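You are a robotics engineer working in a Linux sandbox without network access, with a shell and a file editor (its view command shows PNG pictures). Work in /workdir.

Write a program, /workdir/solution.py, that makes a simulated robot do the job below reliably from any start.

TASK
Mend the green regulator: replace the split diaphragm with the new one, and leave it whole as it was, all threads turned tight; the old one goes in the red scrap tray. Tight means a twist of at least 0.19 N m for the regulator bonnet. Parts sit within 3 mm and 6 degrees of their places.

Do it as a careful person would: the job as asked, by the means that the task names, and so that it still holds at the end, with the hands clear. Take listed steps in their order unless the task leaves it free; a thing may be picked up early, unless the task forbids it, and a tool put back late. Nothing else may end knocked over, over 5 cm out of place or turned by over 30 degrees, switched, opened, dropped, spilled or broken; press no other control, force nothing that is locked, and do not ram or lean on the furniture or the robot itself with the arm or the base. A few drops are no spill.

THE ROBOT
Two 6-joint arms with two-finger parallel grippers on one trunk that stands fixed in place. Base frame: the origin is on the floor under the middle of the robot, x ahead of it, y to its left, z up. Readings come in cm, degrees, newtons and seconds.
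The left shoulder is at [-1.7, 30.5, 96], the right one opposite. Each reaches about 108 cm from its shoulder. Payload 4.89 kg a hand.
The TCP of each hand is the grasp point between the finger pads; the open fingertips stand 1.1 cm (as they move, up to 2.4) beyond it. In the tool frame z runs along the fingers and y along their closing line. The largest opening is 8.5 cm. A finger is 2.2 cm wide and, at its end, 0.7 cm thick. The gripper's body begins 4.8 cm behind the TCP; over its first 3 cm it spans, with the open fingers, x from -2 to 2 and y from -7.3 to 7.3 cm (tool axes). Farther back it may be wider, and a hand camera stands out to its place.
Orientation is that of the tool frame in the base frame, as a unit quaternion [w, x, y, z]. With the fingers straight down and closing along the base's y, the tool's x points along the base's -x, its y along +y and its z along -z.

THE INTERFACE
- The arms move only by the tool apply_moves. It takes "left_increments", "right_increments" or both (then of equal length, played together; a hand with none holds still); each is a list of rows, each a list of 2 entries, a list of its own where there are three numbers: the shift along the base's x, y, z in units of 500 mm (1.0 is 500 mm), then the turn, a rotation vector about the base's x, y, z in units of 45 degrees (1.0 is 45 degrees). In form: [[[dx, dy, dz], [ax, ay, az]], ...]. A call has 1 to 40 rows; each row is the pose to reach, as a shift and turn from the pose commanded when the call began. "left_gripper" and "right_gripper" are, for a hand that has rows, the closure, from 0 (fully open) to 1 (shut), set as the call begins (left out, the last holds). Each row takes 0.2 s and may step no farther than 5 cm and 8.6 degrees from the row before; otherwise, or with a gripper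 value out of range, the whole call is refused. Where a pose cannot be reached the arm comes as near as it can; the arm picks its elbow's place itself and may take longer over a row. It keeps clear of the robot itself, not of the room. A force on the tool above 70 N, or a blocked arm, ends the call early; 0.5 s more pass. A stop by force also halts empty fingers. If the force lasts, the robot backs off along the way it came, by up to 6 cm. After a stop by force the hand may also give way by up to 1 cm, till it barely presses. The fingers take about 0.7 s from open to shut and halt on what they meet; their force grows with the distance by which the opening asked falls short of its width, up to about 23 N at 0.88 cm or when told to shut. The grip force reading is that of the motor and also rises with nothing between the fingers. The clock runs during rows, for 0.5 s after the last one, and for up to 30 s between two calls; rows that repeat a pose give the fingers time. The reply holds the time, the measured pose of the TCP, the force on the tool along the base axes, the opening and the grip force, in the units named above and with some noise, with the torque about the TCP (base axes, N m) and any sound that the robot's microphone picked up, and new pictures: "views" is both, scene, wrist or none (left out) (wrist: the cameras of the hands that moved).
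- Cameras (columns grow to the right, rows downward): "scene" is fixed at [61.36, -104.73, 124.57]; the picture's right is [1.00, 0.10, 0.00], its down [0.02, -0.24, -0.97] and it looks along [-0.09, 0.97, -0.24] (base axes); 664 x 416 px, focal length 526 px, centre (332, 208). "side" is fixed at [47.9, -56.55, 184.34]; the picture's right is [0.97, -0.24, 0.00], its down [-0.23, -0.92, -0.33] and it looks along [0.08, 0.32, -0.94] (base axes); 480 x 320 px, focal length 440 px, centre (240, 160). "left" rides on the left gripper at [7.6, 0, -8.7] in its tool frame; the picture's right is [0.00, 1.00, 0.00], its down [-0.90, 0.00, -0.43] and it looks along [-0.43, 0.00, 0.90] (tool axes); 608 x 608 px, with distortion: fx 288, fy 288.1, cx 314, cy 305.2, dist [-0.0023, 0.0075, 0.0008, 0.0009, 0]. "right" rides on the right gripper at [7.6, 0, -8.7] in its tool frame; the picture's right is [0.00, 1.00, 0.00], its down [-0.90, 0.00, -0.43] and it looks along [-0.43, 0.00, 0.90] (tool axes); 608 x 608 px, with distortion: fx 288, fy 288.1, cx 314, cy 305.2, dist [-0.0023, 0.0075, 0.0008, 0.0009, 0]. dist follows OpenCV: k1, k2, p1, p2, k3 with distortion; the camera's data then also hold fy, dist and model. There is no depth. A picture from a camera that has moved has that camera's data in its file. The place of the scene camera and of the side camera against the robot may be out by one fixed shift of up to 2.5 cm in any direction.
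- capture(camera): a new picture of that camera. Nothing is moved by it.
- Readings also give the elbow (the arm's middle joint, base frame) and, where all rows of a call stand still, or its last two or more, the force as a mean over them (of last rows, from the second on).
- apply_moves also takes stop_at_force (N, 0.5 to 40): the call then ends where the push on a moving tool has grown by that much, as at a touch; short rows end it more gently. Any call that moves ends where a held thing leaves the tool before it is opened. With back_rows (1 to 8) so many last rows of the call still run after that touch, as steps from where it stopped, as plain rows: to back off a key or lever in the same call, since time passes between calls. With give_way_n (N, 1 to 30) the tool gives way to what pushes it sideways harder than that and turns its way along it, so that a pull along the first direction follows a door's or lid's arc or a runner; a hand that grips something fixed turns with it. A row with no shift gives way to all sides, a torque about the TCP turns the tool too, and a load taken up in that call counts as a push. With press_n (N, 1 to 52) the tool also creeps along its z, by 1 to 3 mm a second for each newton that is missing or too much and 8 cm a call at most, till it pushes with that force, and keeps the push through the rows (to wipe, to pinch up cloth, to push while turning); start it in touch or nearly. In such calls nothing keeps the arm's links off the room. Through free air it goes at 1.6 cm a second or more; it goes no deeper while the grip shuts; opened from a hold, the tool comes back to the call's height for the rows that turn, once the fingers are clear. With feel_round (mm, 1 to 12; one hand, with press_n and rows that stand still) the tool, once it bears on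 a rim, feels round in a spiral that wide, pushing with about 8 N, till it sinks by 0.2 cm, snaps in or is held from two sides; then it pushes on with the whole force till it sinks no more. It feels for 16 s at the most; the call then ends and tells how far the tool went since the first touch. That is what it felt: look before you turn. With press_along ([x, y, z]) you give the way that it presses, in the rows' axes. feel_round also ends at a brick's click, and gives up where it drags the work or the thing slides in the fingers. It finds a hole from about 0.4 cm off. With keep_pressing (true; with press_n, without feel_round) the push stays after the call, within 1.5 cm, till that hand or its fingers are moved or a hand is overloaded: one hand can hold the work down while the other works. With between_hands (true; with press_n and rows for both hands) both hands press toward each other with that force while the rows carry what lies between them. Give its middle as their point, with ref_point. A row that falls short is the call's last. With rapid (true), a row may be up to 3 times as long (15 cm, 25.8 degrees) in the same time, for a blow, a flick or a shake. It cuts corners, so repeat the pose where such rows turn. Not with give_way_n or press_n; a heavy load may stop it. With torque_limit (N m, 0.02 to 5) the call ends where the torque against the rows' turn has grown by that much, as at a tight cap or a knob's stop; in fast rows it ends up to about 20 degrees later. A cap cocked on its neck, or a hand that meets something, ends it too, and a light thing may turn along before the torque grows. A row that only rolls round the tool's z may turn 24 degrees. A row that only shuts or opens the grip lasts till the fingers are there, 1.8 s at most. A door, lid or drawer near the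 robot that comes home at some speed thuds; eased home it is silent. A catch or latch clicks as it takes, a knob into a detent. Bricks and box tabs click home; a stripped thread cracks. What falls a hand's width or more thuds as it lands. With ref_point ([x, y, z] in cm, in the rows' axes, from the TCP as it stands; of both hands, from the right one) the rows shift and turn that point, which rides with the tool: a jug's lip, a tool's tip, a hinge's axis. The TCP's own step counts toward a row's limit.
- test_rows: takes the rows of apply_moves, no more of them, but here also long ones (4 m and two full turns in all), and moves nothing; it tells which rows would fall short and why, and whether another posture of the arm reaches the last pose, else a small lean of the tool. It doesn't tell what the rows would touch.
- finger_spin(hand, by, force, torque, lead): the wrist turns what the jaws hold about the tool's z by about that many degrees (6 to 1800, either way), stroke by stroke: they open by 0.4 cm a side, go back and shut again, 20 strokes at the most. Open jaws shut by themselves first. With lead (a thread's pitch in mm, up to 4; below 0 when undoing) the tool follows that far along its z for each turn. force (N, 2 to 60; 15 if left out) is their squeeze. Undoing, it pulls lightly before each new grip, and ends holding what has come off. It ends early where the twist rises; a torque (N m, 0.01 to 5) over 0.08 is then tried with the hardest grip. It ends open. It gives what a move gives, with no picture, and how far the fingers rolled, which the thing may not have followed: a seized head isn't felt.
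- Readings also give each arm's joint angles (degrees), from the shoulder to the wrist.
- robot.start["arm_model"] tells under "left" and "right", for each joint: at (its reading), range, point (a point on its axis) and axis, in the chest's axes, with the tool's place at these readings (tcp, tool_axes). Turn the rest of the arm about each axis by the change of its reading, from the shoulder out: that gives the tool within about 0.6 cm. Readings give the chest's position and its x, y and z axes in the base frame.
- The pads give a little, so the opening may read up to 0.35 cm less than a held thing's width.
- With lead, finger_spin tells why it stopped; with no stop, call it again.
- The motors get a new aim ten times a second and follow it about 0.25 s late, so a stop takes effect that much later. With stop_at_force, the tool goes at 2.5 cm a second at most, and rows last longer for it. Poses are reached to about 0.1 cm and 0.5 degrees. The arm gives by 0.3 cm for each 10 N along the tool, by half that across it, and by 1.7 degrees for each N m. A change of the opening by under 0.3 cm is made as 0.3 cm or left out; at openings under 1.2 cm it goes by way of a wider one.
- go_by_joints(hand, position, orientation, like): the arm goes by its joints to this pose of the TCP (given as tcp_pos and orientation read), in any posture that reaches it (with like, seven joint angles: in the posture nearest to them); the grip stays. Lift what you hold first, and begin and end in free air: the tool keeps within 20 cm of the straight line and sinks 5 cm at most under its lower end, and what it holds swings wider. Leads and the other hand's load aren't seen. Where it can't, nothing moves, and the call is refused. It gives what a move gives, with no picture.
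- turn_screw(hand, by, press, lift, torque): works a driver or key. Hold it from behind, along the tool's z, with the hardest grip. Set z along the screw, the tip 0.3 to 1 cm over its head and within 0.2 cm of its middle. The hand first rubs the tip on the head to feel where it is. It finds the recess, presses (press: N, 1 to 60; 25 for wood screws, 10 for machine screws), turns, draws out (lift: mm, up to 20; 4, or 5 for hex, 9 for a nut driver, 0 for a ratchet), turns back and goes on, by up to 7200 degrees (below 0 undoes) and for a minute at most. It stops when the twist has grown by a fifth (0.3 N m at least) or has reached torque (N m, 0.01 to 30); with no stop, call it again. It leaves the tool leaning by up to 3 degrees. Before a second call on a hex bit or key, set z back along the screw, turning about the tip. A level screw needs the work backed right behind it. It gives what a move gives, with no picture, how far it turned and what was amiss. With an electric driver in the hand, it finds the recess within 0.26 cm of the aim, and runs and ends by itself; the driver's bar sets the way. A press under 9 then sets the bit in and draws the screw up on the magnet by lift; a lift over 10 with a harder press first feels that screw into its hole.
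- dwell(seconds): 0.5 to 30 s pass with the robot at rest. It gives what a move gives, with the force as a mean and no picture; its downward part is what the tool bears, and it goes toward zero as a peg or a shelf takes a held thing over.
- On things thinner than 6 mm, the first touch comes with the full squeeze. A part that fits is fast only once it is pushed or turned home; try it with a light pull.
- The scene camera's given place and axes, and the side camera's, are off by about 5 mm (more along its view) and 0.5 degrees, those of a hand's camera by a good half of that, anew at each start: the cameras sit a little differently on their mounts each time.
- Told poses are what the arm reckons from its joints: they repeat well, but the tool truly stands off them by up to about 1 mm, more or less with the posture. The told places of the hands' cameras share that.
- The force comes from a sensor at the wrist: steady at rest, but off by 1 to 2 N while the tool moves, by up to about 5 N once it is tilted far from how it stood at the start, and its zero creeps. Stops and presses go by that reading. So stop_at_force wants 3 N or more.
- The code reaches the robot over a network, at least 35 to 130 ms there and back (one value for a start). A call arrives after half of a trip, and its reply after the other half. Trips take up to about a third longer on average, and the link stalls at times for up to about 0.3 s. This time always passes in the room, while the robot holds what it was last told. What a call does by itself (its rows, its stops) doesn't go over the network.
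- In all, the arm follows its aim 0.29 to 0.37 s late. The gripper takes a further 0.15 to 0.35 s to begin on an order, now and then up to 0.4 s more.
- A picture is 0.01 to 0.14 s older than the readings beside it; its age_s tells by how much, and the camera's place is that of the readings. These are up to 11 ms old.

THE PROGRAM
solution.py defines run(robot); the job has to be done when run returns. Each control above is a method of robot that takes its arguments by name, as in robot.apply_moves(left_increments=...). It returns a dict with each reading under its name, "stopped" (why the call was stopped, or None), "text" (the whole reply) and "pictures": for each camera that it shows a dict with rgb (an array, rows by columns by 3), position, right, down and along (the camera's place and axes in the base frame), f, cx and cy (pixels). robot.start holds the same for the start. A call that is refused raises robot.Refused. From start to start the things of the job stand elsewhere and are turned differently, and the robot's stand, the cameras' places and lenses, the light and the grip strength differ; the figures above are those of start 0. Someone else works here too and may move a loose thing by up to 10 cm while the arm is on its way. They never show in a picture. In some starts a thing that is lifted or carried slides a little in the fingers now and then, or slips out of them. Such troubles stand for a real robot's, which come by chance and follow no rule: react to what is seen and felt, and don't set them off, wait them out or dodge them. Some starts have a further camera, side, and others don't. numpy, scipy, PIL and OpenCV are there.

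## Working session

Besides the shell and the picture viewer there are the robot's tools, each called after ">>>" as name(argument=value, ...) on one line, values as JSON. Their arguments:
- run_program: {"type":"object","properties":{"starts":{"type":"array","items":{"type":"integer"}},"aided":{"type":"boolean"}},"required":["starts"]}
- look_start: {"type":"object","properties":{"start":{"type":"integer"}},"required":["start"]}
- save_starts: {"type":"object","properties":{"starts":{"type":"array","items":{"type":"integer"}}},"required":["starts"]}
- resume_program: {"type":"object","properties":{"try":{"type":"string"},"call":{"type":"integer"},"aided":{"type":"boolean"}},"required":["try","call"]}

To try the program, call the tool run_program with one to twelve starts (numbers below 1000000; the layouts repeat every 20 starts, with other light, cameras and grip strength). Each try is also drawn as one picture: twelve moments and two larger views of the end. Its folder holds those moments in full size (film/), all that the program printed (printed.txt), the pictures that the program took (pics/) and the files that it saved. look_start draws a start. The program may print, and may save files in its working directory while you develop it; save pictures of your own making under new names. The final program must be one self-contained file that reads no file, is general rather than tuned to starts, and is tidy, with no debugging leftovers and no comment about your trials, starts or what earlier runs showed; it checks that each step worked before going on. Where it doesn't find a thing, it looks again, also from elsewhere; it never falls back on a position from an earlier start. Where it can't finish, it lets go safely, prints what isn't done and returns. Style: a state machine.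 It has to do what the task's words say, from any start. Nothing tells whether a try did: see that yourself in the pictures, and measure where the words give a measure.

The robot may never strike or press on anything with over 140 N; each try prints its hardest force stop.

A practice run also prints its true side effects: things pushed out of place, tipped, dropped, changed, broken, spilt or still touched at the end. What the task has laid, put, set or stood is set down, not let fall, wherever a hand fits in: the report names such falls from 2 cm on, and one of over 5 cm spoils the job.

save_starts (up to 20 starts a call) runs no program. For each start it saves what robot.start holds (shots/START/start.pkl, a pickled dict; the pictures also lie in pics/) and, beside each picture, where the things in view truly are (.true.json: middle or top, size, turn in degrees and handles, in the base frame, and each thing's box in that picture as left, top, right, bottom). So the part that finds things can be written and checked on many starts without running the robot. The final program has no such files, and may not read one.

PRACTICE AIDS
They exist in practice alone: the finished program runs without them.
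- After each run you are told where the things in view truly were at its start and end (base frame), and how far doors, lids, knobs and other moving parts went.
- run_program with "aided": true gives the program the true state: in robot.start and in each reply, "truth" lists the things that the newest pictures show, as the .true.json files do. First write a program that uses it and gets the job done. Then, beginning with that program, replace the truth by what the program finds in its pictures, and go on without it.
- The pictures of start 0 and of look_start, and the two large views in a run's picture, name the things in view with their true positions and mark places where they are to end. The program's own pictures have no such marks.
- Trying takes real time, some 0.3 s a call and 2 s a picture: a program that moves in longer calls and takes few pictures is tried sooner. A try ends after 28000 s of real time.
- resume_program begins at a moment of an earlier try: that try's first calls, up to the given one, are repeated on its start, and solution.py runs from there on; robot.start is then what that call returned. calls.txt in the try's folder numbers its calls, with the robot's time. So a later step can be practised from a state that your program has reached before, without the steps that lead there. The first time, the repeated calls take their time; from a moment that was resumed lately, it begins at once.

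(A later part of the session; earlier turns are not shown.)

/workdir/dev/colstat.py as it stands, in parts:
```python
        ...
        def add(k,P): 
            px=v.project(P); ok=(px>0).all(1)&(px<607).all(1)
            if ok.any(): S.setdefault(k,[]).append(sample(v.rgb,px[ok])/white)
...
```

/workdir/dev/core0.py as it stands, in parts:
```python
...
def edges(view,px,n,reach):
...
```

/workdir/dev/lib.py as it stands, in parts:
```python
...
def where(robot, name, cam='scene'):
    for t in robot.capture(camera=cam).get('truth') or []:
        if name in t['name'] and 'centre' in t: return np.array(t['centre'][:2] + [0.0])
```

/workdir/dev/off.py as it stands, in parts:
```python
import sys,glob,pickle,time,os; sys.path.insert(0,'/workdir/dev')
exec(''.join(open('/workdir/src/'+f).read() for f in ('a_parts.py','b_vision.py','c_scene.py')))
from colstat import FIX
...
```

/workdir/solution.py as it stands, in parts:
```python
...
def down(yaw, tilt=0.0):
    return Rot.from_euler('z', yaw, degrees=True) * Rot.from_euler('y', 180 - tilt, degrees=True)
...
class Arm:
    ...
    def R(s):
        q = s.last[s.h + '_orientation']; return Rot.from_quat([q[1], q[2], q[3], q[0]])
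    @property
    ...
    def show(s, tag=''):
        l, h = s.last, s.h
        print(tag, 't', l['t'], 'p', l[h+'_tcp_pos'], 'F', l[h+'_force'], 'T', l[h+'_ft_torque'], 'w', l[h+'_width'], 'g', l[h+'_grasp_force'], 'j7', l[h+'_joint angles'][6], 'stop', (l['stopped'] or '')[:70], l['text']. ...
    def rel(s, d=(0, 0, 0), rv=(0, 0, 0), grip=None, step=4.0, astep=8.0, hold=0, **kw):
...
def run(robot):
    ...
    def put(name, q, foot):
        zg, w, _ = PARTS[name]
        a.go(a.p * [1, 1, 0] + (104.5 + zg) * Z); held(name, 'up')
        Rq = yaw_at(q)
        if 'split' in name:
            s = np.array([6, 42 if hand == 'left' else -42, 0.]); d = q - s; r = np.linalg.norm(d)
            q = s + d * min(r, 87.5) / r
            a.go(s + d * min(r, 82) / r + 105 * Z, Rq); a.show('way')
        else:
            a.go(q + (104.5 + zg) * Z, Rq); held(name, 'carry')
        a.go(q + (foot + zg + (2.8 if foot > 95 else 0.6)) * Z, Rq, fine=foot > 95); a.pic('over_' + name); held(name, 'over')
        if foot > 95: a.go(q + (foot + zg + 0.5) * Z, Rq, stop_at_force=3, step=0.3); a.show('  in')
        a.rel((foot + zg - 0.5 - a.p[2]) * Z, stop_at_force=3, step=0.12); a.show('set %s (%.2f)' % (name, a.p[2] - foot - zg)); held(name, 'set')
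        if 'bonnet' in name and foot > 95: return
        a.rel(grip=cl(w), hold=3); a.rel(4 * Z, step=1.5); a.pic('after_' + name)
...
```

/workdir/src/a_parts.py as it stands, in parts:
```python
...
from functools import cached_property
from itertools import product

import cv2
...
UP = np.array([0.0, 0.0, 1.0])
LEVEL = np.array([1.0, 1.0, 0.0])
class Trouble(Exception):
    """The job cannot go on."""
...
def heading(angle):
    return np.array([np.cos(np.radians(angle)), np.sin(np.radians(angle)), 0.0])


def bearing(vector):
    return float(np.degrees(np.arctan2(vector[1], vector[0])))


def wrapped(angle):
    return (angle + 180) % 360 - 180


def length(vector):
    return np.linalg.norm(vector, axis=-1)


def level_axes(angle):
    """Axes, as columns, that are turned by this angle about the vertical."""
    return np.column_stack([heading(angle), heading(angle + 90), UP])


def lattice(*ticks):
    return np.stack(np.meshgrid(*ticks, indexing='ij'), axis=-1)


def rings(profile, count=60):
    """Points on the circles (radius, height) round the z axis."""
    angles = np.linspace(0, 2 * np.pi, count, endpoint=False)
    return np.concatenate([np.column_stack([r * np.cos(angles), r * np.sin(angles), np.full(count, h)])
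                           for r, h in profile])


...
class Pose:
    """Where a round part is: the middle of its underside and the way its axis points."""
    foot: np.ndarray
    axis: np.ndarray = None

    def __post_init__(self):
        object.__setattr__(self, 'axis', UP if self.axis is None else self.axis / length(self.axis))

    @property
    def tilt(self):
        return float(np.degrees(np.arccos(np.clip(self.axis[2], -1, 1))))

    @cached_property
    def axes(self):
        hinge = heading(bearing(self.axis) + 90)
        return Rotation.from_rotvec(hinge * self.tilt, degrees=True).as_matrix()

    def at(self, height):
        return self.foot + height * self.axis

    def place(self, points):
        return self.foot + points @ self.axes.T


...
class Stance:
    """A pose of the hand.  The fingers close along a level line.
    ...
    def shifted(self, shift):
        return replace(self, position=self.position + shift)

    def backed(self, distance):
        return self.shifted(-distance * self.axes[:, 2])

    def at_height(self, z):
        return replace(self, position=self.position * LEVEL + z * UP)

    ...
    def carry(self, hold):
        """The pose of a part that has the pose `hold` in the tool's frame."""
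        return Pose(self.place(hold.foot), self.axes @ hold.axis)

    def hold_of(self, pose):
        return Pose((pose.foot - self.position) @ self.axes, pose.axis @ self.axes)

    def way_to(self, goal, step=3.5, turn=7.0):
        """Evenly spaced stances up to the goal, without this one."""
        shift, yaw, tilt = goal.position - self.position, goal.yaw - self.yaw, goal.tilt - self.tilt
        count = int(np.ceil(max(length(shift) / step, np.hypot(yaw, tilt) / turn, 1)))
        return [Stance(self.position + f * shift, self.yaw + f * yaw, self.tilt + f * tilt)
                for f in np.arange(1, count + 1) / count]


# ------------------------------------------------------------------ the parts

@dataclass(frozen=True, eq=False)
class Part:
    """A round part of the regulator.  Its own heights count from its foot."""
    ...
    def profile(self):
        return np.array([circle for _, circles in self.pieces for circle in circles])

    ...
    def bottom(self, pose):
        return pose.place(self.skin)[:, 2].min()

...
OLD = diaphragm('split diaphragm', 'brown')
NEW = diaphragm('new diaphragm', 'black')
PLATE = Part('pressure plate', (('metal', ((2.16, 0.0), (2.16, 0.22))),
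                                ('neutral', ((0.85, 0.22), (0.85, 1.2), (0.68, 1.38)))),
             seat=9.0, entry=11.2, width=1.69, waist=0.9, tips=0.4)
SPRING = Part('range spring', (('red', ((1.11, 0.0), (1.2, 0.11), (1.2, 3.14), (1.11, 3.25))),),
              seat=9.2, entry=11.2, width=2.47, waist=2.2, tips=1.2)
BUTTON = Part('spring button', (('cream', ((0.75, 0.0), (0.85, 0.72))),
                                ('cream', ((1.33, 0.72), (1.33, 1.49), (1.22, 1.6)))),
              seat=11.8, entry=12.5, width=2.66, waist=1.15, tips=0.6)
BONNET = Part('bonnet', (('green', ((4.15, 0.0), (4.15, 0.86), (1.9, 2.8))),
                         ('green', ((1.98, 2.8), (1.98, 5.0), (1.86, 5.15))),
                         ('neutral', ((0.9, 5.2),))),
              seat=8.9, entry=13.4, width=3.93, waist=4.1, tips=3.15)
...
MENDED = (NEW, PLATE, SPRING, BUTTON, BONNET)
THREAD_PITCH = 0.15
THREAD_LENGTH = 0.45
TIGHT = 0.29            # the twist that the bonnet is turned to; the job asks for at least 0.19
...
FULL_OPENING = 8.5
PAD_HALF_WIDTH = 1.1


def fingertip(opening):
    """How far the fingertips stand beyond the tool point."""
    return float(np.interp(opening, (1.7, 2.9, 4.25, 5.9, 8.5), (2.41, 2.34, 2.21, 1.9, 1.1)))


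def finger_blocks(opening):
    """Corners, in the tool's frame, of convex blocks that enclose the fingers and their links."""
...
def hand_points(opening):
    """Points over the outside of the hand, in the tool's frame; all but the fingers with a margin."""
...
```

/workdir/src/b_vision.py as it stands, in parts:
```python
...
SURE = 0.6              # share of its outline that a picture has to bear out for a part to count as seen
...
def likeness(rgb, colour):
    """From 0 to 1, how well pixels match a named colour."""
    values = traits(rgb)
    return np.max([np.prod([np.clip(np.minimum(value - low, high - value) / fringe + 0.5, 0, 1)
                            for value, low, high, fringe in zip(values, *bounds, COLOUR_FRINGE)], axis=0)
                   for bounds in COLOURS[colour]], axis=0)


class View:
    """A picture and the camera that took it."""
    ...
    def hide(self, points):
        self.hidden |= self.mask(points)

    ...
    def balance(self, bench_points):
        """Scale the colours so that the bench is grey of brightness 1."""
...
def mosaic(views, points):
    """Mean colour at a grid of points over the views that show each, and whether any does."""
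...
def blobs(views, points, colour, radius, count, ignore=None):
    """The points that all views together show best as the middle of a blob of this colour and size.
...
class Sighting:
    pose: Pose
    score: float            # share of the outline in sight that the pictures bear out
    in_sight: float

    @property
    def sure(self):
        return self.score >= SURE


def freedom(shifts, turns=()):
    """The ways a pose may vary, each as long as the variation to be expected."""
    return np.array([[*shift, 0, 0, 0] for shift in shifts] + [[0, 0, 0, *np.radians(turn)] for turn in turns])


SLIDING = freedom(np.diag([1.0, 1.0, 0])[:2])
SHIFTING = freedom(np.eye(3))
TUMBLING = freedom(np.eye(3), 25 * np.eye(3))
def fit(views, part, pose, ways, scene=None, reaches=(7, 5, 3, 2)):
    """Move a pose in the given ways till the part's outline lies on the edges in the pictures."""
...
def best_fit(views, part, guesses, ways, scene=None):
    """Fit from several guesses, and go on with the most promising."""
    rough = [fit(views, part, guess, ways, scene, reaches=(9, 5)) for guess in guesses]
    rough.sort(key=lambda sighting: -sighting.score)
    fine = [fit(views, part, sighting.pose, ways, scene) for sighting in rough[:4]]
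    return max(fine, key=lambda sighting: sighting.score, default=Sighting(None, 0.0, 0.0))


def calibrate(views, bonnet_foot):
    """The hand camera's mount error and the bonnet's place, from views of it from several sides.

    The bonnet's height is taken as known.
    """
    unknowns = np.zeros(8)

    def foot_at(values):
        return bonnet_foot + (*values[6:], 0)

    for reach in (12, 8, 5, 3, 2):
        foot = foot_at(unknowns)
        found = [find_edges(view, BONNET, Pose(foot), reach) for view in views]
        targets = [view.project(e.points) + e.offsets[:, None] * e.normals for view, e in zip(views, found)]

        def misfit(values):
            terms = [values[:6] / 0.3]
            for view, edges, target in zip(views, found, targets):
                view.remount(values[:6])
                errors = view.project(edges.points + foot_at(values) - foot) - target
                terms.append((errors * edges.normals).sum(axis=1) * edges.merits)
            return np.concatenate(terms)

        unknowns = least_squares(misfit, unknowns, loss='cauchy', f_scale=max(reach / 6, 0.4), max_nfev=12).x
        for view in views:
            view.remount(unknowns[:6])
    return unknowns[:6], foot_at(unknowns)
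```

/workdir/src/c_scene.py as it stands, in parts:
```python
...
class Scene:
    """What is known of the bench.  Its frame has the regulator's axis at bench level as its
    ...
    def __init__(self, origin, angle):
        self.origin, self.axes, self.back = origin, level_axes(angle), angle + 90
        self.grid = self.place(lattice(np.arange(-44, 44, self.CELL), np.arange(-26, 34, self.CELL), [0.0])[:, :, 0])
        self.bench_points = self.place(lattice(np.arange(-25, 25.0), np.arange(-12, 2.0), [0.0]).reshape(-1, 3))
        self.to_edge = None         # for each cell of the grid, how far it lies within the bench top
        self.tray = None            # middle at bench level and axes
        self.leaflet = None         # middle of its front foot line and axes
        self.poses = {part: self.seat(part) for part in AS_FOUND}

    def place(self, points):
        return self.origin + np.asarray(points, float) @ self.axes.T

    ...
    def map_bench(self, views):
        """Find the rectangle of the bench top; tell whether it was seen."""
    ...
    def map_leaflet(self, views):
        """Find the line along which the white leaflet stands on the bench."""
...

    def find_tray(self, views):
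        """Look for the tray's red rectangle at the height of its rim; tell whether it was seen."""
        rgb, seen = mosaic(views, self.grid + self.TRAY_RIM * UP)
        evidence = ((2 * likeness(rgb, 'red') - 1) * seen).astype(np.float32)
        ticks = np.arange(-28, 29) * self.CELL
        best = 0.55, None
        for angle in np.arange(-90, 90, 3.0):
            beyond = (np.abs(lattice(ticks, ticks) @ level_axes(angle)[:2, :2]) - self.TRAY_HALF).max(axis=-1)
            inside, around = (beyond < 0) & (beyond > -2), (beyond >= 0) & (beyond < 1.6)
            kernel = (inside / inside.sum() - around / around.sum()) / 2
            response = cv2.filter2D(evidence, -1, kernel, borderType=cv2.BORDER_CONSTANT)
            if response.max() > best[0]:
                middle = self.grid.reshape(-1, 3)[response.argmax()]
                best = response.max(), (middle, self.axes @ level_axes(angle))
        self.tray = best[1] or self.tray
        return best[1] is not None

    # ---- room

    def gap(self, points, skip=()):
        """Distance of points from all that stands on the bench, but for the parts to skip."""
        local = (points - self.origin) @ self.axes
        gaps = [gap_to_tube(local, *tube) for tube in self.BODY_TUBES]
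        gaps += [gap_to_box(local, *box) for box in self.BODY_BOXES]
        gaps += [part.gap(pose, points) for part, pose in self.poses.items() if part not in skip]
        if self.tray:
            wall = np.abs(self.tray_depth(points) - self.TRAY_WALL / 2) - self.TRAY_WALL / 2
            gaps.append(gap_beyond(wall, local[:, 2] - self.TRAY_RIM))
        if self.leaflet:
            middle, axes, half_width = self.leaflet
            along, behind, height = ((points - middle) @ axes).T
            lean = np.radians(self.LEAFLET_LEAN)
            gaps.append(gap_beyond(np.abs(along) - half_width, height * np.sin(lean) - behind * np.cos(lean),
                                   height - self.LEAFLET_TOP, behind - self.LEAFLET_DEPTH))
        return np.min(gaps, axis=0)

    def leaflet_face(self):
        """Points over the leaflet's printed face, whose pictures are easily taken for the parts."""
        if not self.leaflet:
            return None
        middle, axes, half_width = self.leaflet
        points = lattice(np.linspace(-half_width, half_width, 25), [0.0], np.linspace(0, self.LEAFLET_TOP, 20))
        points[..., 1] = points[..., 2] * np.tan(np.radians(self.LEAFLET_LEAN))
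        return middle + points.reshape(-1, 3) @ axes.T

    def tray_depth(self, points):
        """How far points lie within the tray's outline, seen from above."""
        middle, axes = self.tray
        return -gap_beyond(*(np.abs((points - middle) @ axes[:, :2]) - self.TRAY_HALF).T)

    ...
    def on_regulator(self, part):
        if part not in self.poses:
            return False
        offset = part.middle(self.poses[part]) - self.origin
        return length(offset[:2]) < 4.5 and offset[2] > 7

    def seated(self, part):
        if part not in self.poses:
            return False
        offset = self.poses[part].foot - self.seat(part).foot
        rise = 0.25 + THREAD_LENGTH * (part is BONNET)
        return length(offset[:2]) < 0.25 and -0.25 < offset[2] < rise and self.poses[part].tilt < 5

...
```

```bash
cd /workdir && cat > src/d_arm.py <<'E'


# ------------------------------------------------------------------ moving

class Arm:
    """One arm, moved from stance to stance."""

    TOOL_LENGTH, WRIST_LINK, WRIST_OFFSET, WRIST_RADIUS = 24.2, 10.0, 13.3, 6.5
    LEAST_STRETCH, MOST_STRETCH = 25.0, 79.5
    ROLL = 150              # how far the hand is rolled either way
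    ROWS = 24               # in one call, which keeps it under half a turn

    def __init__(self, robot, hand):
        self.robot, self.hand, self.reply = robot, hand, robot.start
        self.side = 1 if hand == 'left' else -1
        self.base = np.add(robot.start['chest position'], robot.start['arm_model'][hand]['point'][0])
        self.grip_width = 0.0       # of what the fingers hold
        self.take_bearings()

    # ---- readings

    def reading(self, name):
        return self.reply[f'{self.hand}_{name}']

    @property
    def width(self):
        return self.reading('width')

    @property
    def twist(self):
        """The torque that resists a clockwise turn, seen from above."""
        return self.reading('ft_torque')[2]

    @property
    def measured_axes(self):
        return Rotation.from_quat(np.roll(self.reading('orientation'), -1)).as_matrix()

    @property
    def measured(self):
        _, across, along = self.measured_axes.T
        joints = self.reading('joint angles')
        rolled = self.side * (joints[6] - joints[0])
        yaw = rolled + wrapped(bearing(across) - 90 - rolled)
        tilt = np.degrees(np.arctan2(along @ heading(yaw), -along[2]))
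        return Stance(np.array(self.reading('tcp_pos'), float), yaw, tilt)

    def take_bearings(self):
        """Go on from where the hand really is."""
        self.stance = self.measured
        self.aim = self.stance.position, self.measured_axes

    # ---- reach

    def facing(self, point):
        """The way the arm's plane points when its wrist is over this point."""
        offset = (point - self.base) * LEVEL
        return bearing(offset) + self.side * np.degrees(np.arcsin(min(self.WRIST_OFFSET / length(offset), 1)))

    def wrist_joints(self, stance):
        """The middles of the three wrist joints, the one on the forearm last."""
        along = stance.axes[:, 2]
        third = stance.position - self.TOOL_LENGTH * along
        left = heading(self.facing(third) + 90)
        link = np.cross(along, left)
        second = third - self.WRIST_LINK * link / length(link)
        return np.array([third, second, second + self.side * self.WRIST_OFFSET * left])

    def stretch(self, stance):
        return length(self.wrist_joints(stance)[-1] - self.base)

    def reaches(self, stance):
        roll = stance.yaw - self.facing(self.wrist_joints(stance)[0])
        return self.LEAST_STRETCH <= self.stretch(stance) <= self.MOST_STRETCH and abs(roll) <= self.ROLL

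    def within_reach(self, stance):
        """The stance, drawn in towards the shoulder as far as need be."""
        inward = heading(bearing(self.base - stance.position))
        for _ in range(100):
            if self.stretch(stance) <= self.MOST_STRETCH:
                break
            stance = stance.shifted(0.5 * inward)
        return stance

    # ---- moves

    def follow(self, stances, **options):
        """Go through the stances; tell whether the hand got to the last without a stop."""
        for first in range(0, len(stances), self.ROWS):
            batch = stances[first:first + self.ROWS]
            position, axes = self.aim
            rows = [[((stance.position - position) / 50).tolist(),
                     (Rotation.from_matrix(stance.axes @ axes.T).as_rotvec(degrees=True) / 45).tolist()]
                    for stance in batch]
            self.reply = self.robot.apply_moves(**{f'{self.hand}_increments': rows}, **options)
            self.stance = batch[-1]
            self.aim = self.stance.position, self.stance.axes
            halted = self.reply['stopped'] or length(self.measured.position - self.stance.position) > 0.8
            if halted or 'press_n' in options:
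                self.take_bearings()
            if self.grip_width and (self.width < self.grip_width - 0.5 or 'left the tool' in str(self.reply['stopped'])):
                raise Dropped
            if halted:
                return False
        return True

    def move(self, goal, step=3.5, **options):
        return self.follow(self.stance.way_to(goal, step), **options)

    def creep(self, goal, step=0.5, force=4):
        """Move slowly and stop at a touch; tell whether the way was free."""
        return self.move(goal, step, stop_at_force=force)

    def settle(self, goal):
        """Move to the goal and take up the play of the joints."""
        self.move(goal, 1.0)
        for _ in range(4):
            error = (self.measured.position - goal.position) * LEVEL
            if length(error) < 0.04:
                break
            self.aim = goal.position + 0.7 * error, goal.axes
            self.follow([goal])

    def screw(self, angle, rate=7.0, **options):
        """Turn anticlockwise about the vertical, following the bonnet's thread."""
        goal = replace(self.stance.shifted(THREAD_PITCH * angle / 360 * UP), yaw=self.stance.yaw + angle)
        return self.follow(self.stance.way_to(goal, turn=rate), **options)

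    def set_fingers(self, opening):
        self.grip_width = 0.0
        closure = float(np.clip(1 - opening / FULL_OPENING, 0, 1))
        self.follow([self.stance] * 3, **{f'{self.hand}_gripper': closure})

    def open(self, opening):
        if self.grip_width or abs(self.width - opening) > 0.3:
            self.set_fingers(opening)
        if self.width < opening - 0.6:
            raise Trouble('the fingers do not open')

    def shut_on(self, width):
        """Grip; tell whether what the fingers met is this wide."""
        self.set_fingers(0)
        if abs(self.width - width) < 0.3:
            self.grip_width = self.width
        return self.grip_width > 0

    def withdraw(self):
        """Rise and draw the hand back to its shoulder."""
        high = self.within_reach(self.stance.at_height(max(self.stance.position[2], OVERVIEW_HEIGHT)))
        outward = heading(bearing(high.position - self.base))
        self.follow(path(self.stance, high, Stance(self.base + 29 * outward + 32 * UP, 0)))

    def view(self, picture, mount_error=(0,) * 6):
        """The view of this hand's camera, with the fingers masked out."""
        view, stance = View(picture, mount_error), self.measured
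        for block in finger_blocks(self.width):
            view.hide(stance.place(block))
        return view
E
cat > src/e_plans.py <<'E'


# ------------------------------------------------------------------ planning

def cheapest(options, extra_cost):
    """Of (cost, option) pairs, the option that costs least once its extra cost is added, or None."""
    best, least = None, np.inf
    for cost, option in sorted(options, key=lambda pair: pair[0]):
        if cost >= least:
            break
        cost += extra_cost(option)
        if cost < least:
            best, least = option, cost
    return best


def crowding(gap, wanted):
    """The cost of having less room than is wanted."""
    return np.where(gap > 0.1, np.maximum(wanted / np.maximum(gap, 0.1) - 1, 0), np.inf)


@dataclass(frozen=True, eq=False)
class Plan:
    """A stance at which to take or leave a part, and how wide the fingers open there."""
    stance: Stance
    opening: float


class Planner:
    """Chooses grasps, places and ways that keep the hand and its load clear of the scene."""

    TURNS = range(-180, 181, 15)            # of the hand, from looking towards the back
    LEAST_TILT, MOST_TILT = -60, 40
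    PLAYS = ((0.0, 1.6), (0.6, 0.9))        # (cost, by how much the opening exceeds the part)
    MARGIN = 2.5

    def __init__(self, arm, scene):
        self.arm, self.scene = arm, scene

    def clearance(self, stances, shape, skip=()):
        """For each stance, how far the wrist and these points of the tool's frame stay from everything."""
        joints = np.array([self.arm.wrist_joints(stance) for stance in stances])
        points = np.array([stance.place(shape) for stance in stances])
        joint_gaps, gaps = (self.scene.gap(group.reshape(-1, 3), skip).reshape(len(stances), -1).min(axis=1)
                            for group in (joints, points))
        return np.minimum(gaps, joint_gaps - self.arm.WRIST_RADIUS)

    def access_cost(self, plan, part, pose):
        """How tight it is for the open hand to come to a part, or to leave it."""
        stances = [plan.stance.backed(distance) for distance in (0, 1, 2, 3.5, 6, 9)]
        if not all(self.arm.reaches(stance) for stance in stances[:4]):
            return np.inf
        shape = hand_points(plan.opening)
        swept = np.concatenate([stance.place(shape) for stance in stances[:4]])
        if self.scene.headroom(swept).min() < 0.15 or part.gap(pose, swept).min() < 0.05:
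            return np.inf
        return crowding(self.clearance(stances, shape, skip=[part]).min(), 1.3)

    def grasp(self, part):
        """A plan to take a part; one that lies tipped is taken so that the wrist can right it."""
        pose, options = self.scene.poses[part], []
        if pose.tilt < 5:
            angles = [(abs(turn) / 300 + abs(tilt) / 8, self.scene.back + turn, tilt)
                      for turn, tilt in product(self.TURNS, (0, -20, 20, -35))]
        else:
            angles = []
            for half_turns, tilt in product(range(-3, 4), range(self.LEAST_TILT, self.MOST_TILT + 1, 5)):
                righted = tilt + pose.tilt * (-1) ** half_turns
                left_over = abs(righted - np.clip(righted, self.LEAST_TILT + 5, self.MOST_TILT - 5))
                cost = left_over / 8 + ((tilt + 10) / 50) ** 2 + ((righted + 10) / 150) ** 2
                angles.append((cost, bearing(pose.axis) + 180 * half_turns, tilt))
        for (cost, yaw, tilt), (narrowness, play), share in product(angles, self.PLAYS, (1, 0.6, 0.2)):
            bite = share * (part.waist - part.tips)
            stance = Stance(pose.at(part.waist), yaw, tilt).backed(fingertip(part.width) - bite)
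            options.append((cost + narrowness + 4 * (1 - share), Plan(stance, part.width + play)))
        return cheapest(options, lambda plan: self.access_cost(plan, part, pose))

    def release(self, part, hold, places):
        """A plan to stand a held part, as upright as may be, on one of the (cost, point) places."""
        upright, options = np.degrees(np.arctan2(-hold.axis[0], -hold.axis[2])), []
        nearest = np.clip(upright, self.LEAST_TILT, self.MOST_TILT)
        for turn, lean in product(self.TURNS[::2], (0, -10, 10, -20, 20)):
            stance = Stance(np.zeros(3), self.scene.back + turn, nearest + lean)
            pose = stance.carry(hold)
            underside = pose.foot * LEVEL + part.bottom(pose) * UP
            options += [(cost + abs(turn) / 300 + abs(stance.tilt - upright) / 4 + narrowness,
                         Plan(stance.shifted(point - underside), part.width + play))
                        for (cost, point), (narrowness, play) in product(places, self.PLAYS)]
        return cheapest(options, lambda plan: self.access_cost(plan, part, plan.stance.carry(hold)))

    def parking_places(self, part):
        """Free places on the bench, each with its cost: best near the regulator and far from the edges."""
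        scene = self.scene
        points, to_edge = scene.grid[::5, ::5].reshape(-1, 3), scene.to_edge[::5, ::5].ravel()
        room = np.min([scene.gap(points + height * UP, skip=[part]) for height in (0.2, 3, 7)], axis=0) - part.radius
        wanted = 20 if part is BONNET else 12
        costs = (2 * crowding(room, 4) + crowding(to_edge - part.radius - 1.5, 7)
                 + 0.03 * np.abs(length(points - scene.origin) - wanted))
        costs[(scene.tray_depth(points) > 0) | (length((points - self.arm.base) * LEVEL) > 77)] = np.inf
        return [(costs[i], points[i]) for i in np.argsort(costs)[:30] if np.isfinite(costs[i])]

    def tray_places(self, part):
        """Places on the tray's floor, each with its cost: best in the middle."""
        middle, axes = self.scene.tray
        points = middle + lattice(np.arange(-3, 4.0), np.arange(-3, 4.0), [self.scene.TRAY_FLOOR]).reshape(-1, 3) @ axes.T
        costs = crowding(self.scene.tray_depth(points) - self.scene.TRAY_WALL - part.radius - 0.4, 2)
        return [(cost + 0.02 * length(point - middle), point) for cost, point in zip(costs, points) if np.isfinite(cost)]

    def route(self, goal, shape, skip=()):
        """The corners of a low, clear way to the goal: up, across and down.  Also its least clearance."""
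        start, options = self.arm.stance, []
        lowest = max(start.position[2], goal.position[2])
        for height in np.arange(lowest, max(lowest + 1, self.scene.origin[2] + 36), 2):
            up, over = (self.arm.within_reach(stance.at_height(height)) for stance in (start, goal))
            detour = Stance((up.position + over.position) / 2 - 10 * heading(self.scene.back),
                            (up.yaw + over.yaw) / 2, (up.tilt + over.tilt) / 2)
            options += [((height - lowest) / 10, (up, over, goal)), ((height - lowest) / 10 + 1, (up, detour, over, goal))]

        def gaps(corners):
            return self.clearance(path(start, *corners, step=2), shape, skip)

        corners = cheapest(options, lambda corners: (np.maximum(self.MARGIN - gaps(corners), 0) ** 2).sum())
        return corners, gaps(corners).min()
E
cat > src/f_job.py <<'E'


# ------------------------------------------------------------------ the job

class State(Enum):
    """Each state is carried out by the method of Job that has its name."""
    LOCATE = auto()
    GAUGE = auto()
    SURVEY = auto()
    CHOOSE = auto()
    FIND = auto()
    UNSCREW = auto()
    GRIP = auto()
    LIFT = auto()
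    PARK = auto()
    SCRAP = auto()
    SEAT = auto()
    TIGHTEN = auto()
    INSPECT = auto()
    GIVE_UP = auto()
    RETIRE = auto()
    DONE = auto()


class Job:
    PATIENCE = 20           # how often a state may come round for one part
    WORKSPACE = lattice(np.arange(25, 110, 1.5), np.arange(-75, 76, 1.5), np.arange(60, 116, 2.0)).reshape(-1, 3)
    BLIND_GUESSES = [np.array([x, y, 0.0]) for x, y in ((60, -20), (60, 25), (55, -55), (55, 60), (80, 0))]
    SEAT_OFFSETS = [np.zeros(3)] * 2 + [0.12 * heading(angle) for angle in (0, 180, 90, 270)]

    def __init__(self, robot):
        self.robot = robot
        self.arms = [Arm(robot, hand) for hand in ('left', 'right')]
        self.arm = self.scene = self.planner = None
        self.mount_error = np.zeros(6)
        self.overviews = []         # the views in which the regulator was first found
        self.rough_bonnet = None    # its pose in them
        self.part = None            # the part that is being worked on
        self.errand = None          # the state that follows its lift
        self.hold = None            # its pose in the tool's frame while it is gripped
        self.lost = set()           # parts that are not where they were last seen
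        self.misses = 0             # times that the held part has not gone into its seat
        self.tight = False
        self.visits = Counter()

    def run(self):
        state = State.LOCATE
        while state is not State.DONE:
            self.visits[state, self.part] += 1
            try:
                if self.visits[state, self.part] > self.PATIENCE * (1 + (state is State.CHOOSE)):
                    raise Trouble(f'no headway at the step "{state.name.lower()}"')
                state = getattr(self, state.name.lower())()
            except Dropped:
                print(f'The {self.part.name} slipped out of the fingers.')
                self.hold, self.arm.grip_width = None, 0.0
                self.lost.add(self.part)
                state = State.CHOOSE
            except (Trouble, self.robot.Refused) as trouble:
                print(f'Cannot go on: {trouble}.')
                state = {State.GIVE_UP: State.RETIRE, State.RETIRE: State.DONE}.get(state, State.GIVE_UP)

    # ---- finding things

    def locate(self):
        """Find the bonnet roughly, by looking down on where the pictures so far suggest it."""
        hands = {arm.hand: arm for arm in self.arms}
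        views = [hands[name].view(picture) if name in hands else View(picture)
                 for name, picture in self.robot.start['pictures'].items()]
        tried = []
        for _ in range(8):
            hints = blobs(views, self.WORKSPACE, BONNET.colour, BONNET.radius, 3)
            guess = next((point for point in hints + self.BLIND_GUESSES
                          if all(length((point - other) * LEVEL) > 8 for other in tried)), None)
            if guess is None:
                break
            tried.append(guess)
            self.choose_arm(guess)
            middle = self.arm.within_reach(Stance(guess, 0).at_height(OVERVIEW_HEIGHT))
            sideways = 8 * heading(self.arm.facing(middle.position) + 90)
            self.overviews = []
            for shift in (sideways, -sideways):
                self.arm.move(self.arm.within_reach(middle.shifted(shift)))
                self.overviews.append(self.look())
            views += self.overviews
            sighting = sight_bonnet(self.overviews, blobs(views, self.WORKSPACE, BONNET.colour, BONNET.radius, 3))
            if sighting.sure and self.nearest_arm(sighting.pose.foot) is self.arm:
                self.rough_bonnet = sighting.pose
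                return State.GAUGE
            if sighting.sure:
                tried.pop()
        raise Trouble('the regulator is not to be seen')

    def gauge(self):
        """Look at the bonnet from all round and touch its top: this fixes its place and the camera's."""
        arm, top = self.arm, self.rough_bonnet.at(BONNET.height)
        facing, close = arm.facing(top), []
        arm.move(arm.within_reach(Stance(top, facing - 135).at_height(OVERVIEW_HEIGHT)))
        for turn, height in ((-135, 7), (-45, 4), (135, 4), (45, 4)):
            if not arm.move(Stance(top + height * UP, facing + turn)):
                raise Trouble('the regulator is out of reach')
            close.append(self.look())
        views = self.overviews + close
        foot = fit(close, BONNET, self.rough_bonnet, SHIFTING, reaches=(24, 16, 10, 7)).pose.foot
        _, foot = calibrate(views, foot)
        above = Stance(foot + (BONNET.height + fingertip(0) + 1.8) * UP, facing + 45)
        arm.move(above)
        arm.set_fingers(0)
        touched = not arm.creep(above.shifted(-3.6 * UP), step=0.15, force=3)
        foot = foot * LEVEL + (arm.measured.position[2] - fingertip(0) - BONNET.height) * UP
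        arm.move(above.shifted(3 * UP))
        arm.open(FULL_OPENING)
        self.mount_error, foot = calibrate(views, foot)
        if not touched or not fit(close, BONNET, Pose(foot), SLIDING).sure:
            self.mount_error = np.zeros(6)
            arm.move(arm.within_reach(arm.stance.at_height(OVERVIEW_HEIGHT)))
            return State.LOCATE
        origin = foot - BONNET.seat * UP
        self.scene = Scene(origin, nozzle_bearing(close, origin))
        self.planner = Planner(arm, self.scene)
        return State.SURVEY

    def survey(self):
        """Map the bench, the leaflet, the tray and the new diaphragm from high up."""
        arm, scene, views = self.arm, self.scene, []
        for along in (0, 15, -18, -32, 30):
            stance = arm.within_reach(Stance(scene.place((along, -2, 30)), scene.back))
            arm.follow(path(arm.stance, arm.within_reach(arm.stance.at_height(stance.position[2])), stance))
            views.append(self.look())
            if len(views) >= 3 and scene.map_bench(views) and scene.find_tray(views):
                break
        else:
            raise Trouble('the scrap tray is not to be seen')
        scene.map_leaflet(views)
        guesses = [Pose(point * LEVEL + scene.origin[2] * UP) for point in scene.hunches(views, NEW)]
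        sighting = best_fit(views, NEW, guesses, SLIDING, scene)
        if sighting.sure:
            scene.poses[NEW] = sighting.pose
        else:
            self.lost.add(NEW)
        return State.CHOOSE

    def find(self):
        """Look over the bench for a part, first where it last was, and work out how it lies."""
        part, scene = self.part, self.scene
        last = [scene.poses.pop(part).foot] * 2 if part in scene.poses else []
        spots = last + [scene.place((along, -3, 0)) for along in (0, -16, 16, -30, 30)]
        for turn, spot in product((0, 70, -70), spots):
            height = scene.origin[2] + 22
            self.travel(self.arm.within_reach(Stance(spot, scene.back + turn).at_height(height)), FULL_OPENING)
            views = [self.look()]
            sighting = max((best_fit(views, part, scene.resting_poses(part, point), TUMBLING, scene)
                            for point in scene.hunches(views, part)), key=lambda seen: seen.score, default=UNSEEN)
            if sighting.score > 0.45:
                sighting = self.examine(part, sighting.pose)
                if sighting.sure:
                    scene.poses[part] = sighting.pose
                    self.lost.discard(part)
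                    return State.CHOOSE
        raise Trouble(f'the {part.name} is not to be seen')

    def examine(self, part, rough):
        """Look at a part closely from three sides."""
        scene, views, middle = self.scene, [], part.middle(rough)
        for turn in (-60, 0, 60):
            stance = self.planner.lookout(middle, scene.back + turn, part.top(rough) + 6)
            self.travel(stance, FULL_OPENING)
            views.append(self.look())
        nearby = middle + lattice(*[np.arange(-3, 3.1, 0.3)] * 3).reshape(-1, 3)
        guesses = [rough]
        for point in blobs(views, nearby[scene.headroom(nearby) > 0], part.colour, part.radius, 1):
            guesses += scene.resting_poses(part, point)
        sighting = best_fit(views, part, guesses, TUMBLING, scene)
        standing = scene.standing_pose(part, sighting.pose)
        if standing:
            upright = fit(views, part, standing, SLIDING, scene)
            if upright.score > sighting.score - 0.08:
                return upright
        return sighting

    # ---- deciding

    def choose(self):
        """Pick the next step from where the parts now are."""
        scene = self.scene
        if self.lost:
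            self.part = max(self.lost, key=lambda part: (part.seat, part.name))
            return State.FIND
        built = list(takewhile(scene.seated, MENDED))
        in_the_way = [part for part in scene.poses if scene.on_regulator(part) and part not in built]
        if in_the_way:
            self.part = max(in_the_way, key=lambda part: part.top(scene.poses[part]))
            self.errand = State.SCRAP if self.part is OLD else State.PARK
            return State.UNSCREW if self.part is BONNET and scene.seated(BONNET) else State.GRIP
        if not scene.in_tray(OLD):
            self.part, self.errand = OLD, State.SCRAP
            return State.GRIP
        if len(built) < len(MENDED):
            self.part, self.errand = MENDED[len(built)], State.SEAT
            return State.GRIP
        self.part = BONNET
        return State.INSPECT if self.tight else State.TIGHTEN

    # ---- taking a part

    def grip(self):
        """Come down on the part, looking at it on the way, and close the fingers."""
        arm, part, scene = self.arm, self.part, self.scene
        plan = self.planner.grasp(part)
        if plan is None:
            raise Trouble(f'the hand cannot get at the {part.name}')
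        planned, stance = scene.poses[part], plan.stance
        self.travel(arm.within_reach(stance.backed(10)), plan.opening)
        for next_distance in (3.5, 0, None):
            view = self.look()
            sighting = fit([view], part, scene.poses[part], SLIDING, scene)
            if not sighting.sure or length(sighting.pose.foot - planned.foot) > 0.6:
                return self.lose(plan)
            scene.poses[part] = sighting.pose
            stance = plan.stance.shifted(sighting.pose.foot - planned.foot)
            if next_distance:
                self.check_others(view)
                if self.lost:
                    return State.CHOOSE
                arm.move(stance.backed(next_distance), 2.0)
            elif next_distance == 0 and not arm.creep(stance):
                return self.lose(plan)
        if length((stance.position - arm.measured.position) * LEVEL) > 0.15:
            arm.settle(stance)
        if not self.take_hold():
            arm.open(plan.opening)
            return self.lose(plan)
        return State.LIFT

    def lift(self):
        """Raise the part straight up till it is free of what it stood on."""
        arm, part = self.arm, self.part
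        rise = 2 + (part.entry - part.seat) * self.scene.on_regulator(part)
        if not arm.creep(arm.stance.shifted(rise * UP), force=8):
            print(f'The {part.name} is caught.')
            self.let_go(part.width + 1.2)
            self.lost.add(part)
            return State.CHOOSE
        self.misses = 0
        return self.errand

    # ---- putting it down

    def park(self):
        """Stand the part on a free place of the bench."""
        return self.put(self.planner.release(self.part, self.hold, self.planner.parking_places(self.part)))

    def scrap(self):
        """Lay the part in the tray, once the tray is seen to be there."""
        arm, scene = self.arm, self.scene
        for turn in (0, 60, -60):
            self.travel(arm.within_reach(Stance(scene.tray[0] + 17 * UP, scene.back + turn)))
            view = self.look()
            view.hide(arm.measured.carry(self.hold).place(self.part.skin))
            if scene.find_tray([view]):
                return self.put(self.planner.release(self.part, self.hold, self.planner.tray_places(self.part)))
        raise Trouble('the scrap tray is not to be seen')

    def seat(self):
        """Lower the part into its place on the regulator; it has to go down to its depth."""
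        arm, part, scene = self.arm, self.part, self.scene
        clear = (part.entry - part.seat) * UP
        self.travel(self.seating_stance().shifted(clear + 2 * UP))
        self.check_hold()
        if self.misses >= len(self.SEAT_OFFSETS) or arm.measured.carry(self.hold).tilt > 6:
            return State.PARK
        stance = self.seating_stance().shifted(self.SEAT_OFFSETS[self.misses])
        if arm.creep(stance.shifted(clear + 0.5 * UP)):
            arm.settle(stance.shifted(clear + 0.5 * UP))
            if abs(self.lower(stance, 0.25)) < 0.3:
                if part is BONNET:
                    self.tight = False
                    return State.TIGHTEN
                return self.leave(part.width + 1.4, scene.seat(part))
        self.misses += 1
        arm.move(arm.stance.at_height(stance.position[2] + clear[2] + 2), 0.5)
        return State.SEAT

    def seating_stance(self):
        """The stance that has the held part on its seat; the bonnet, at the top of its thread."""
        stance = Stance(np.zeros(3), self.scene.back)
        foot = self.scene.seat(self.part).foot + THREAD_LENGTH * (self.part is BONNET) * UP
        return stance.shifted(foot - stance.carry(self.hold).foot)

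    def put(self, plan):
        if plan is None:
            raise Trouble(f'there is no room to put the {self.part.name} down')
        self.travel(plan.stance.shifted(2.5 * UP))
        if abs(self.lower(plan.stance, 0.4)) > 1.5:
            self.arm.move(plan.stance.shifted(6 * UP), 1.0)
            self.check_others(self.look())
            return State.SCRAP if self.errand is State.SCRAP else State.PARK
        pose = plan.stance.carry(self.hold)
        return self.leave(plan.opening, Pose(pose.foot * LEVEL + self.part.bottom(pose) * UP))

    def lower(self, stance, step):
        """Let the held part down till it bears; give how far above the stance that was."""
        arm = self.arm
        if arm.creep(stance.shifted(0.5 * UP), step, force=3) and arm.creep(stance.shifted(-1.0 * UP), 0.12, force=3):
            return -np.inf
        return arm.measured.position[2] - stance.position[2]

    def leave(self, opening, expected):
        """Let go of the part and see that it stands as expected."""
        part, scene = self.part, self.scene
        self.let_go(opening)
        self.travel(self.planner.lookout(expected.foot, self.arm.stance.yaw, part.top(expected) + 6))
        view = self.look()
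        sighting = fit([view], part, expected, SLIDING, scene)
        scene.poses[part] = sighting.pose if sighting.sure else expected
        if not sighting.sure or length(sighting.pose.foot - expected.foot) > 0.2 + 0.3 * (not scene.on_regulator(part)):
            self.lost.add(part)
        self.check_others(view)
        return State.CHOOSE

    # ---- the bonnet's thread

    def unscrew(self):
        """One stroke of undoing the bonnet, and a light pull to feel whether it is free."""
        arm = self.arm
        self.tight = False
        if not self.grip_bonnet(-arm.ROLL):
            return State.CHOOSE
        arm.screw(40, rate=3)
        arm.screw(2 * arm.ROLL - 40)
        turned, height = arm.stance, arm.measured.position[2]
        arm.follow([turned.shifted(0.3 * UP)] * 3)
        if arm.measured.position[2] > height + 0.2:
            return State.LIFT
        arm.move(turned)
        self.open_on_bonnet()
        return State.UNSCREW

    def tighten(self):
        """One stroke of doing up the bonnet; once it is snug, small steps till the twist is reached."""
        arm = self.arm
        if self.hold is None and not self.grip_bonnet(arm.ROLL):
            return State.CHOOSE
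        zero, end = arm.twist, arm.facing(self.scene.origin) - arm.ROLL
        if not arm.screw(end - arm.stance.yaw, press_n=4, torque_limit=0.12):
            while not self.tight and arm.stance.yaw > end - 15:
                arm.screw(-2.5)
                self.tight = arm.twist - zero >= TIGHT
        self.open_on_bonnet()
        if not self.tight:
            return State.TIGHTEN
        arm.move(arm.stance.backed(6), 1.5)
        return State.CHOOSE

    def grip_bonnet(self, roll):
        """Take the bonnet by its knob with the hand rolled this far; tell whether that worked."""
        arm, scene = self.arm, self.scene
        height = scene.poses[BONNET].foot[2] + BONNET.tips + fingertip(BONNET.width)
        stance = Stance(scene.origin, arm.facing(scene.origin) + roll).at_height(height)
        plan = Plan(stance, BONNET.width + 1.8)
        if length(arm.stance.position - stance.position) > 1:
            self.travel(stance.backed(4), plan.opening)
            if not arm.creep(stance):
                self.lose(plan)
                return False
        arm.settle(stance)
        if not self.take_hold():
            arm.open(plan.opening)
            self.lose(plan)
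        return self.hold is not None

    def open_on_bonnet(self):
        height = self.arm.measured.carry(self.hold).foot[2]
        lowest = self.scene.seat(BONNET).foot[2]
        self.scene.poses[BONNET] = Pose(self.scene.origin * LEVEL + np.clip(height, lowest, lowest + THREAD_LENGTH) * UP)
        self.hold = None
        self.arm.open(BONNET.width + 1.8)

    # ---- the end

    def inspect(self):
        """See that the bonnet sits as low and as level as it did, and that the old diaphragm is in the tray."""
        scene, views = self.scene, []
        for turn in (-50, 50):
            self.travel(Stance(scene.seat(BONNET).at(BONNET.height + 5), scene.back + turn), FULL_OPENING)
            views.append(self.look())
        sighting = fit(views, BONNET, scene.seat(BONNET), TUMBLING)
        if not sighting.sure or sighting.pose.tilt > 4 or length(sighting.pose.foot - scene.seat(BONNET).foot) > 0.2:
            print('The bonnet has not gone right down.')
            self.errand = State.PARK
            return State.UNSCREW
        self.travel(self.planner.lookout(scene.poses[OLD].foot, scene.back, scene.origin[2] + 15))
        if not fit([self.look()], OLD, scene.poses[OLD], SLIDING, scene).sure:
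            self.lost.add(OLD)
            return State.CHOOSE
        print('Done: the regulator is whole on its new diaphragm, its bonnet tight, the old diaphragm in the tray.')
        return State.RETIRE

    def give_up(self):
        """Put down what is held, and say what is left undone."""
        scene = self.scene
        undone = [] if scene and scene.in_tray(OLD) else ['laying the old diaphragm in the tray']
        built = list(takewhile(scene.seated, MENDED)) if scene else []
        undone += [f'fitting the {part.name}' for part in MENDED[len(built):]]
        undone += [] if self.tight else ['tightening the bonnet']
        print('Not done: ' + ', '.join(undone or ['the last check']) + '.')
        if self.hold and self.errand and self.arm.measured.carry(self.hold).foot[2] > scene.seat(BONNET).foot[2] + 1:
            self.park()
        elif self.hold:
            self.arm.creep(self.arm.stance.shifted(-12 * UP), 0.3, force=3)
        return State.RETIRE

    def retire(self):
        """Open the hand and take it clear of the bench."""
        if self.hold:
            self.let_go(self.part.width + 1.2)
        if self.arm:
            self.arm.withdraw()
        return State.DONE

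    # ---- steps that the states share

    def nearest_arm(self, point):
        return min(self.arms, key=lambda arm: length((point - arm.base) * LEVEL))

    def choose_arm(self, point):
        if self.arm is not self.nearest_arm(point):
            self.arm = self.nearest_arm(point)
            self.arms[self.arm is self.arms[0]].withdraw()

    def look(self):
        hand = self.arm.hand
        view = self.arm.view(self.robot.capture(camera=hand)['pictures'][hand], self.mount_error)
        if self.scene:
            view.balance(self.scene.bench_points)
        return view

    def travel(self, goal, opening=None):
        """Go to a stance by a clear way, feeling along where that way is narrow."""
        arm = self.arm
        shape = hand_points(max(arm.width, opening or 0))
        if self.hold:
            shape = np.concatenate([shape, self.hold.place(self.part.skin)])
        (up, *corners), gap = self.planner.route(goal, shape, skip=[self.part] if self.hold else [])
        options, step = {'stop_at_force': 6} if gap < 0.5 else {}, 2.5 if self.hold else 3.5
        arrived = arm.move(up, step, **options)
        if opening:
            arm.open(opening)
        if not (arrived and arm.follow(path(up, *corners, step=step), **options)):
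            raise Trouble('the way of the hand is blocked')

    def check_others(self, view):
        """Note the loose parts that this view should show and doesn't."""
        scene = self.scene
        for part, pose in scene.poses.items():
            if part is not self.part and not scene.on_regulator(part) and length(pose.foot - view.position) < 35:
                sighting = fit([view], part, pose, SLIDING, scene)
                if sighting.in_sight > 0.8 and sighting.score < 0.35:
                    self.lost.add(part)

    def take_hold(self):
        """Shut the fingers on the part, which centres it between them; tell whether they have it."""
        if self.arm.shut_on(self.part.width):
            hold = self.arm.measured.hold_of(self.scene.poses[self.part])
            self.hold = Pose(hold.foot * (1, 0, 1), hold.axis * (1, 0, 1))
        return self.hold is not None

    def check_hold(self):
        """Look whether the part has slid in the fingers, and allow for it."""
        stance = self.arm.measured
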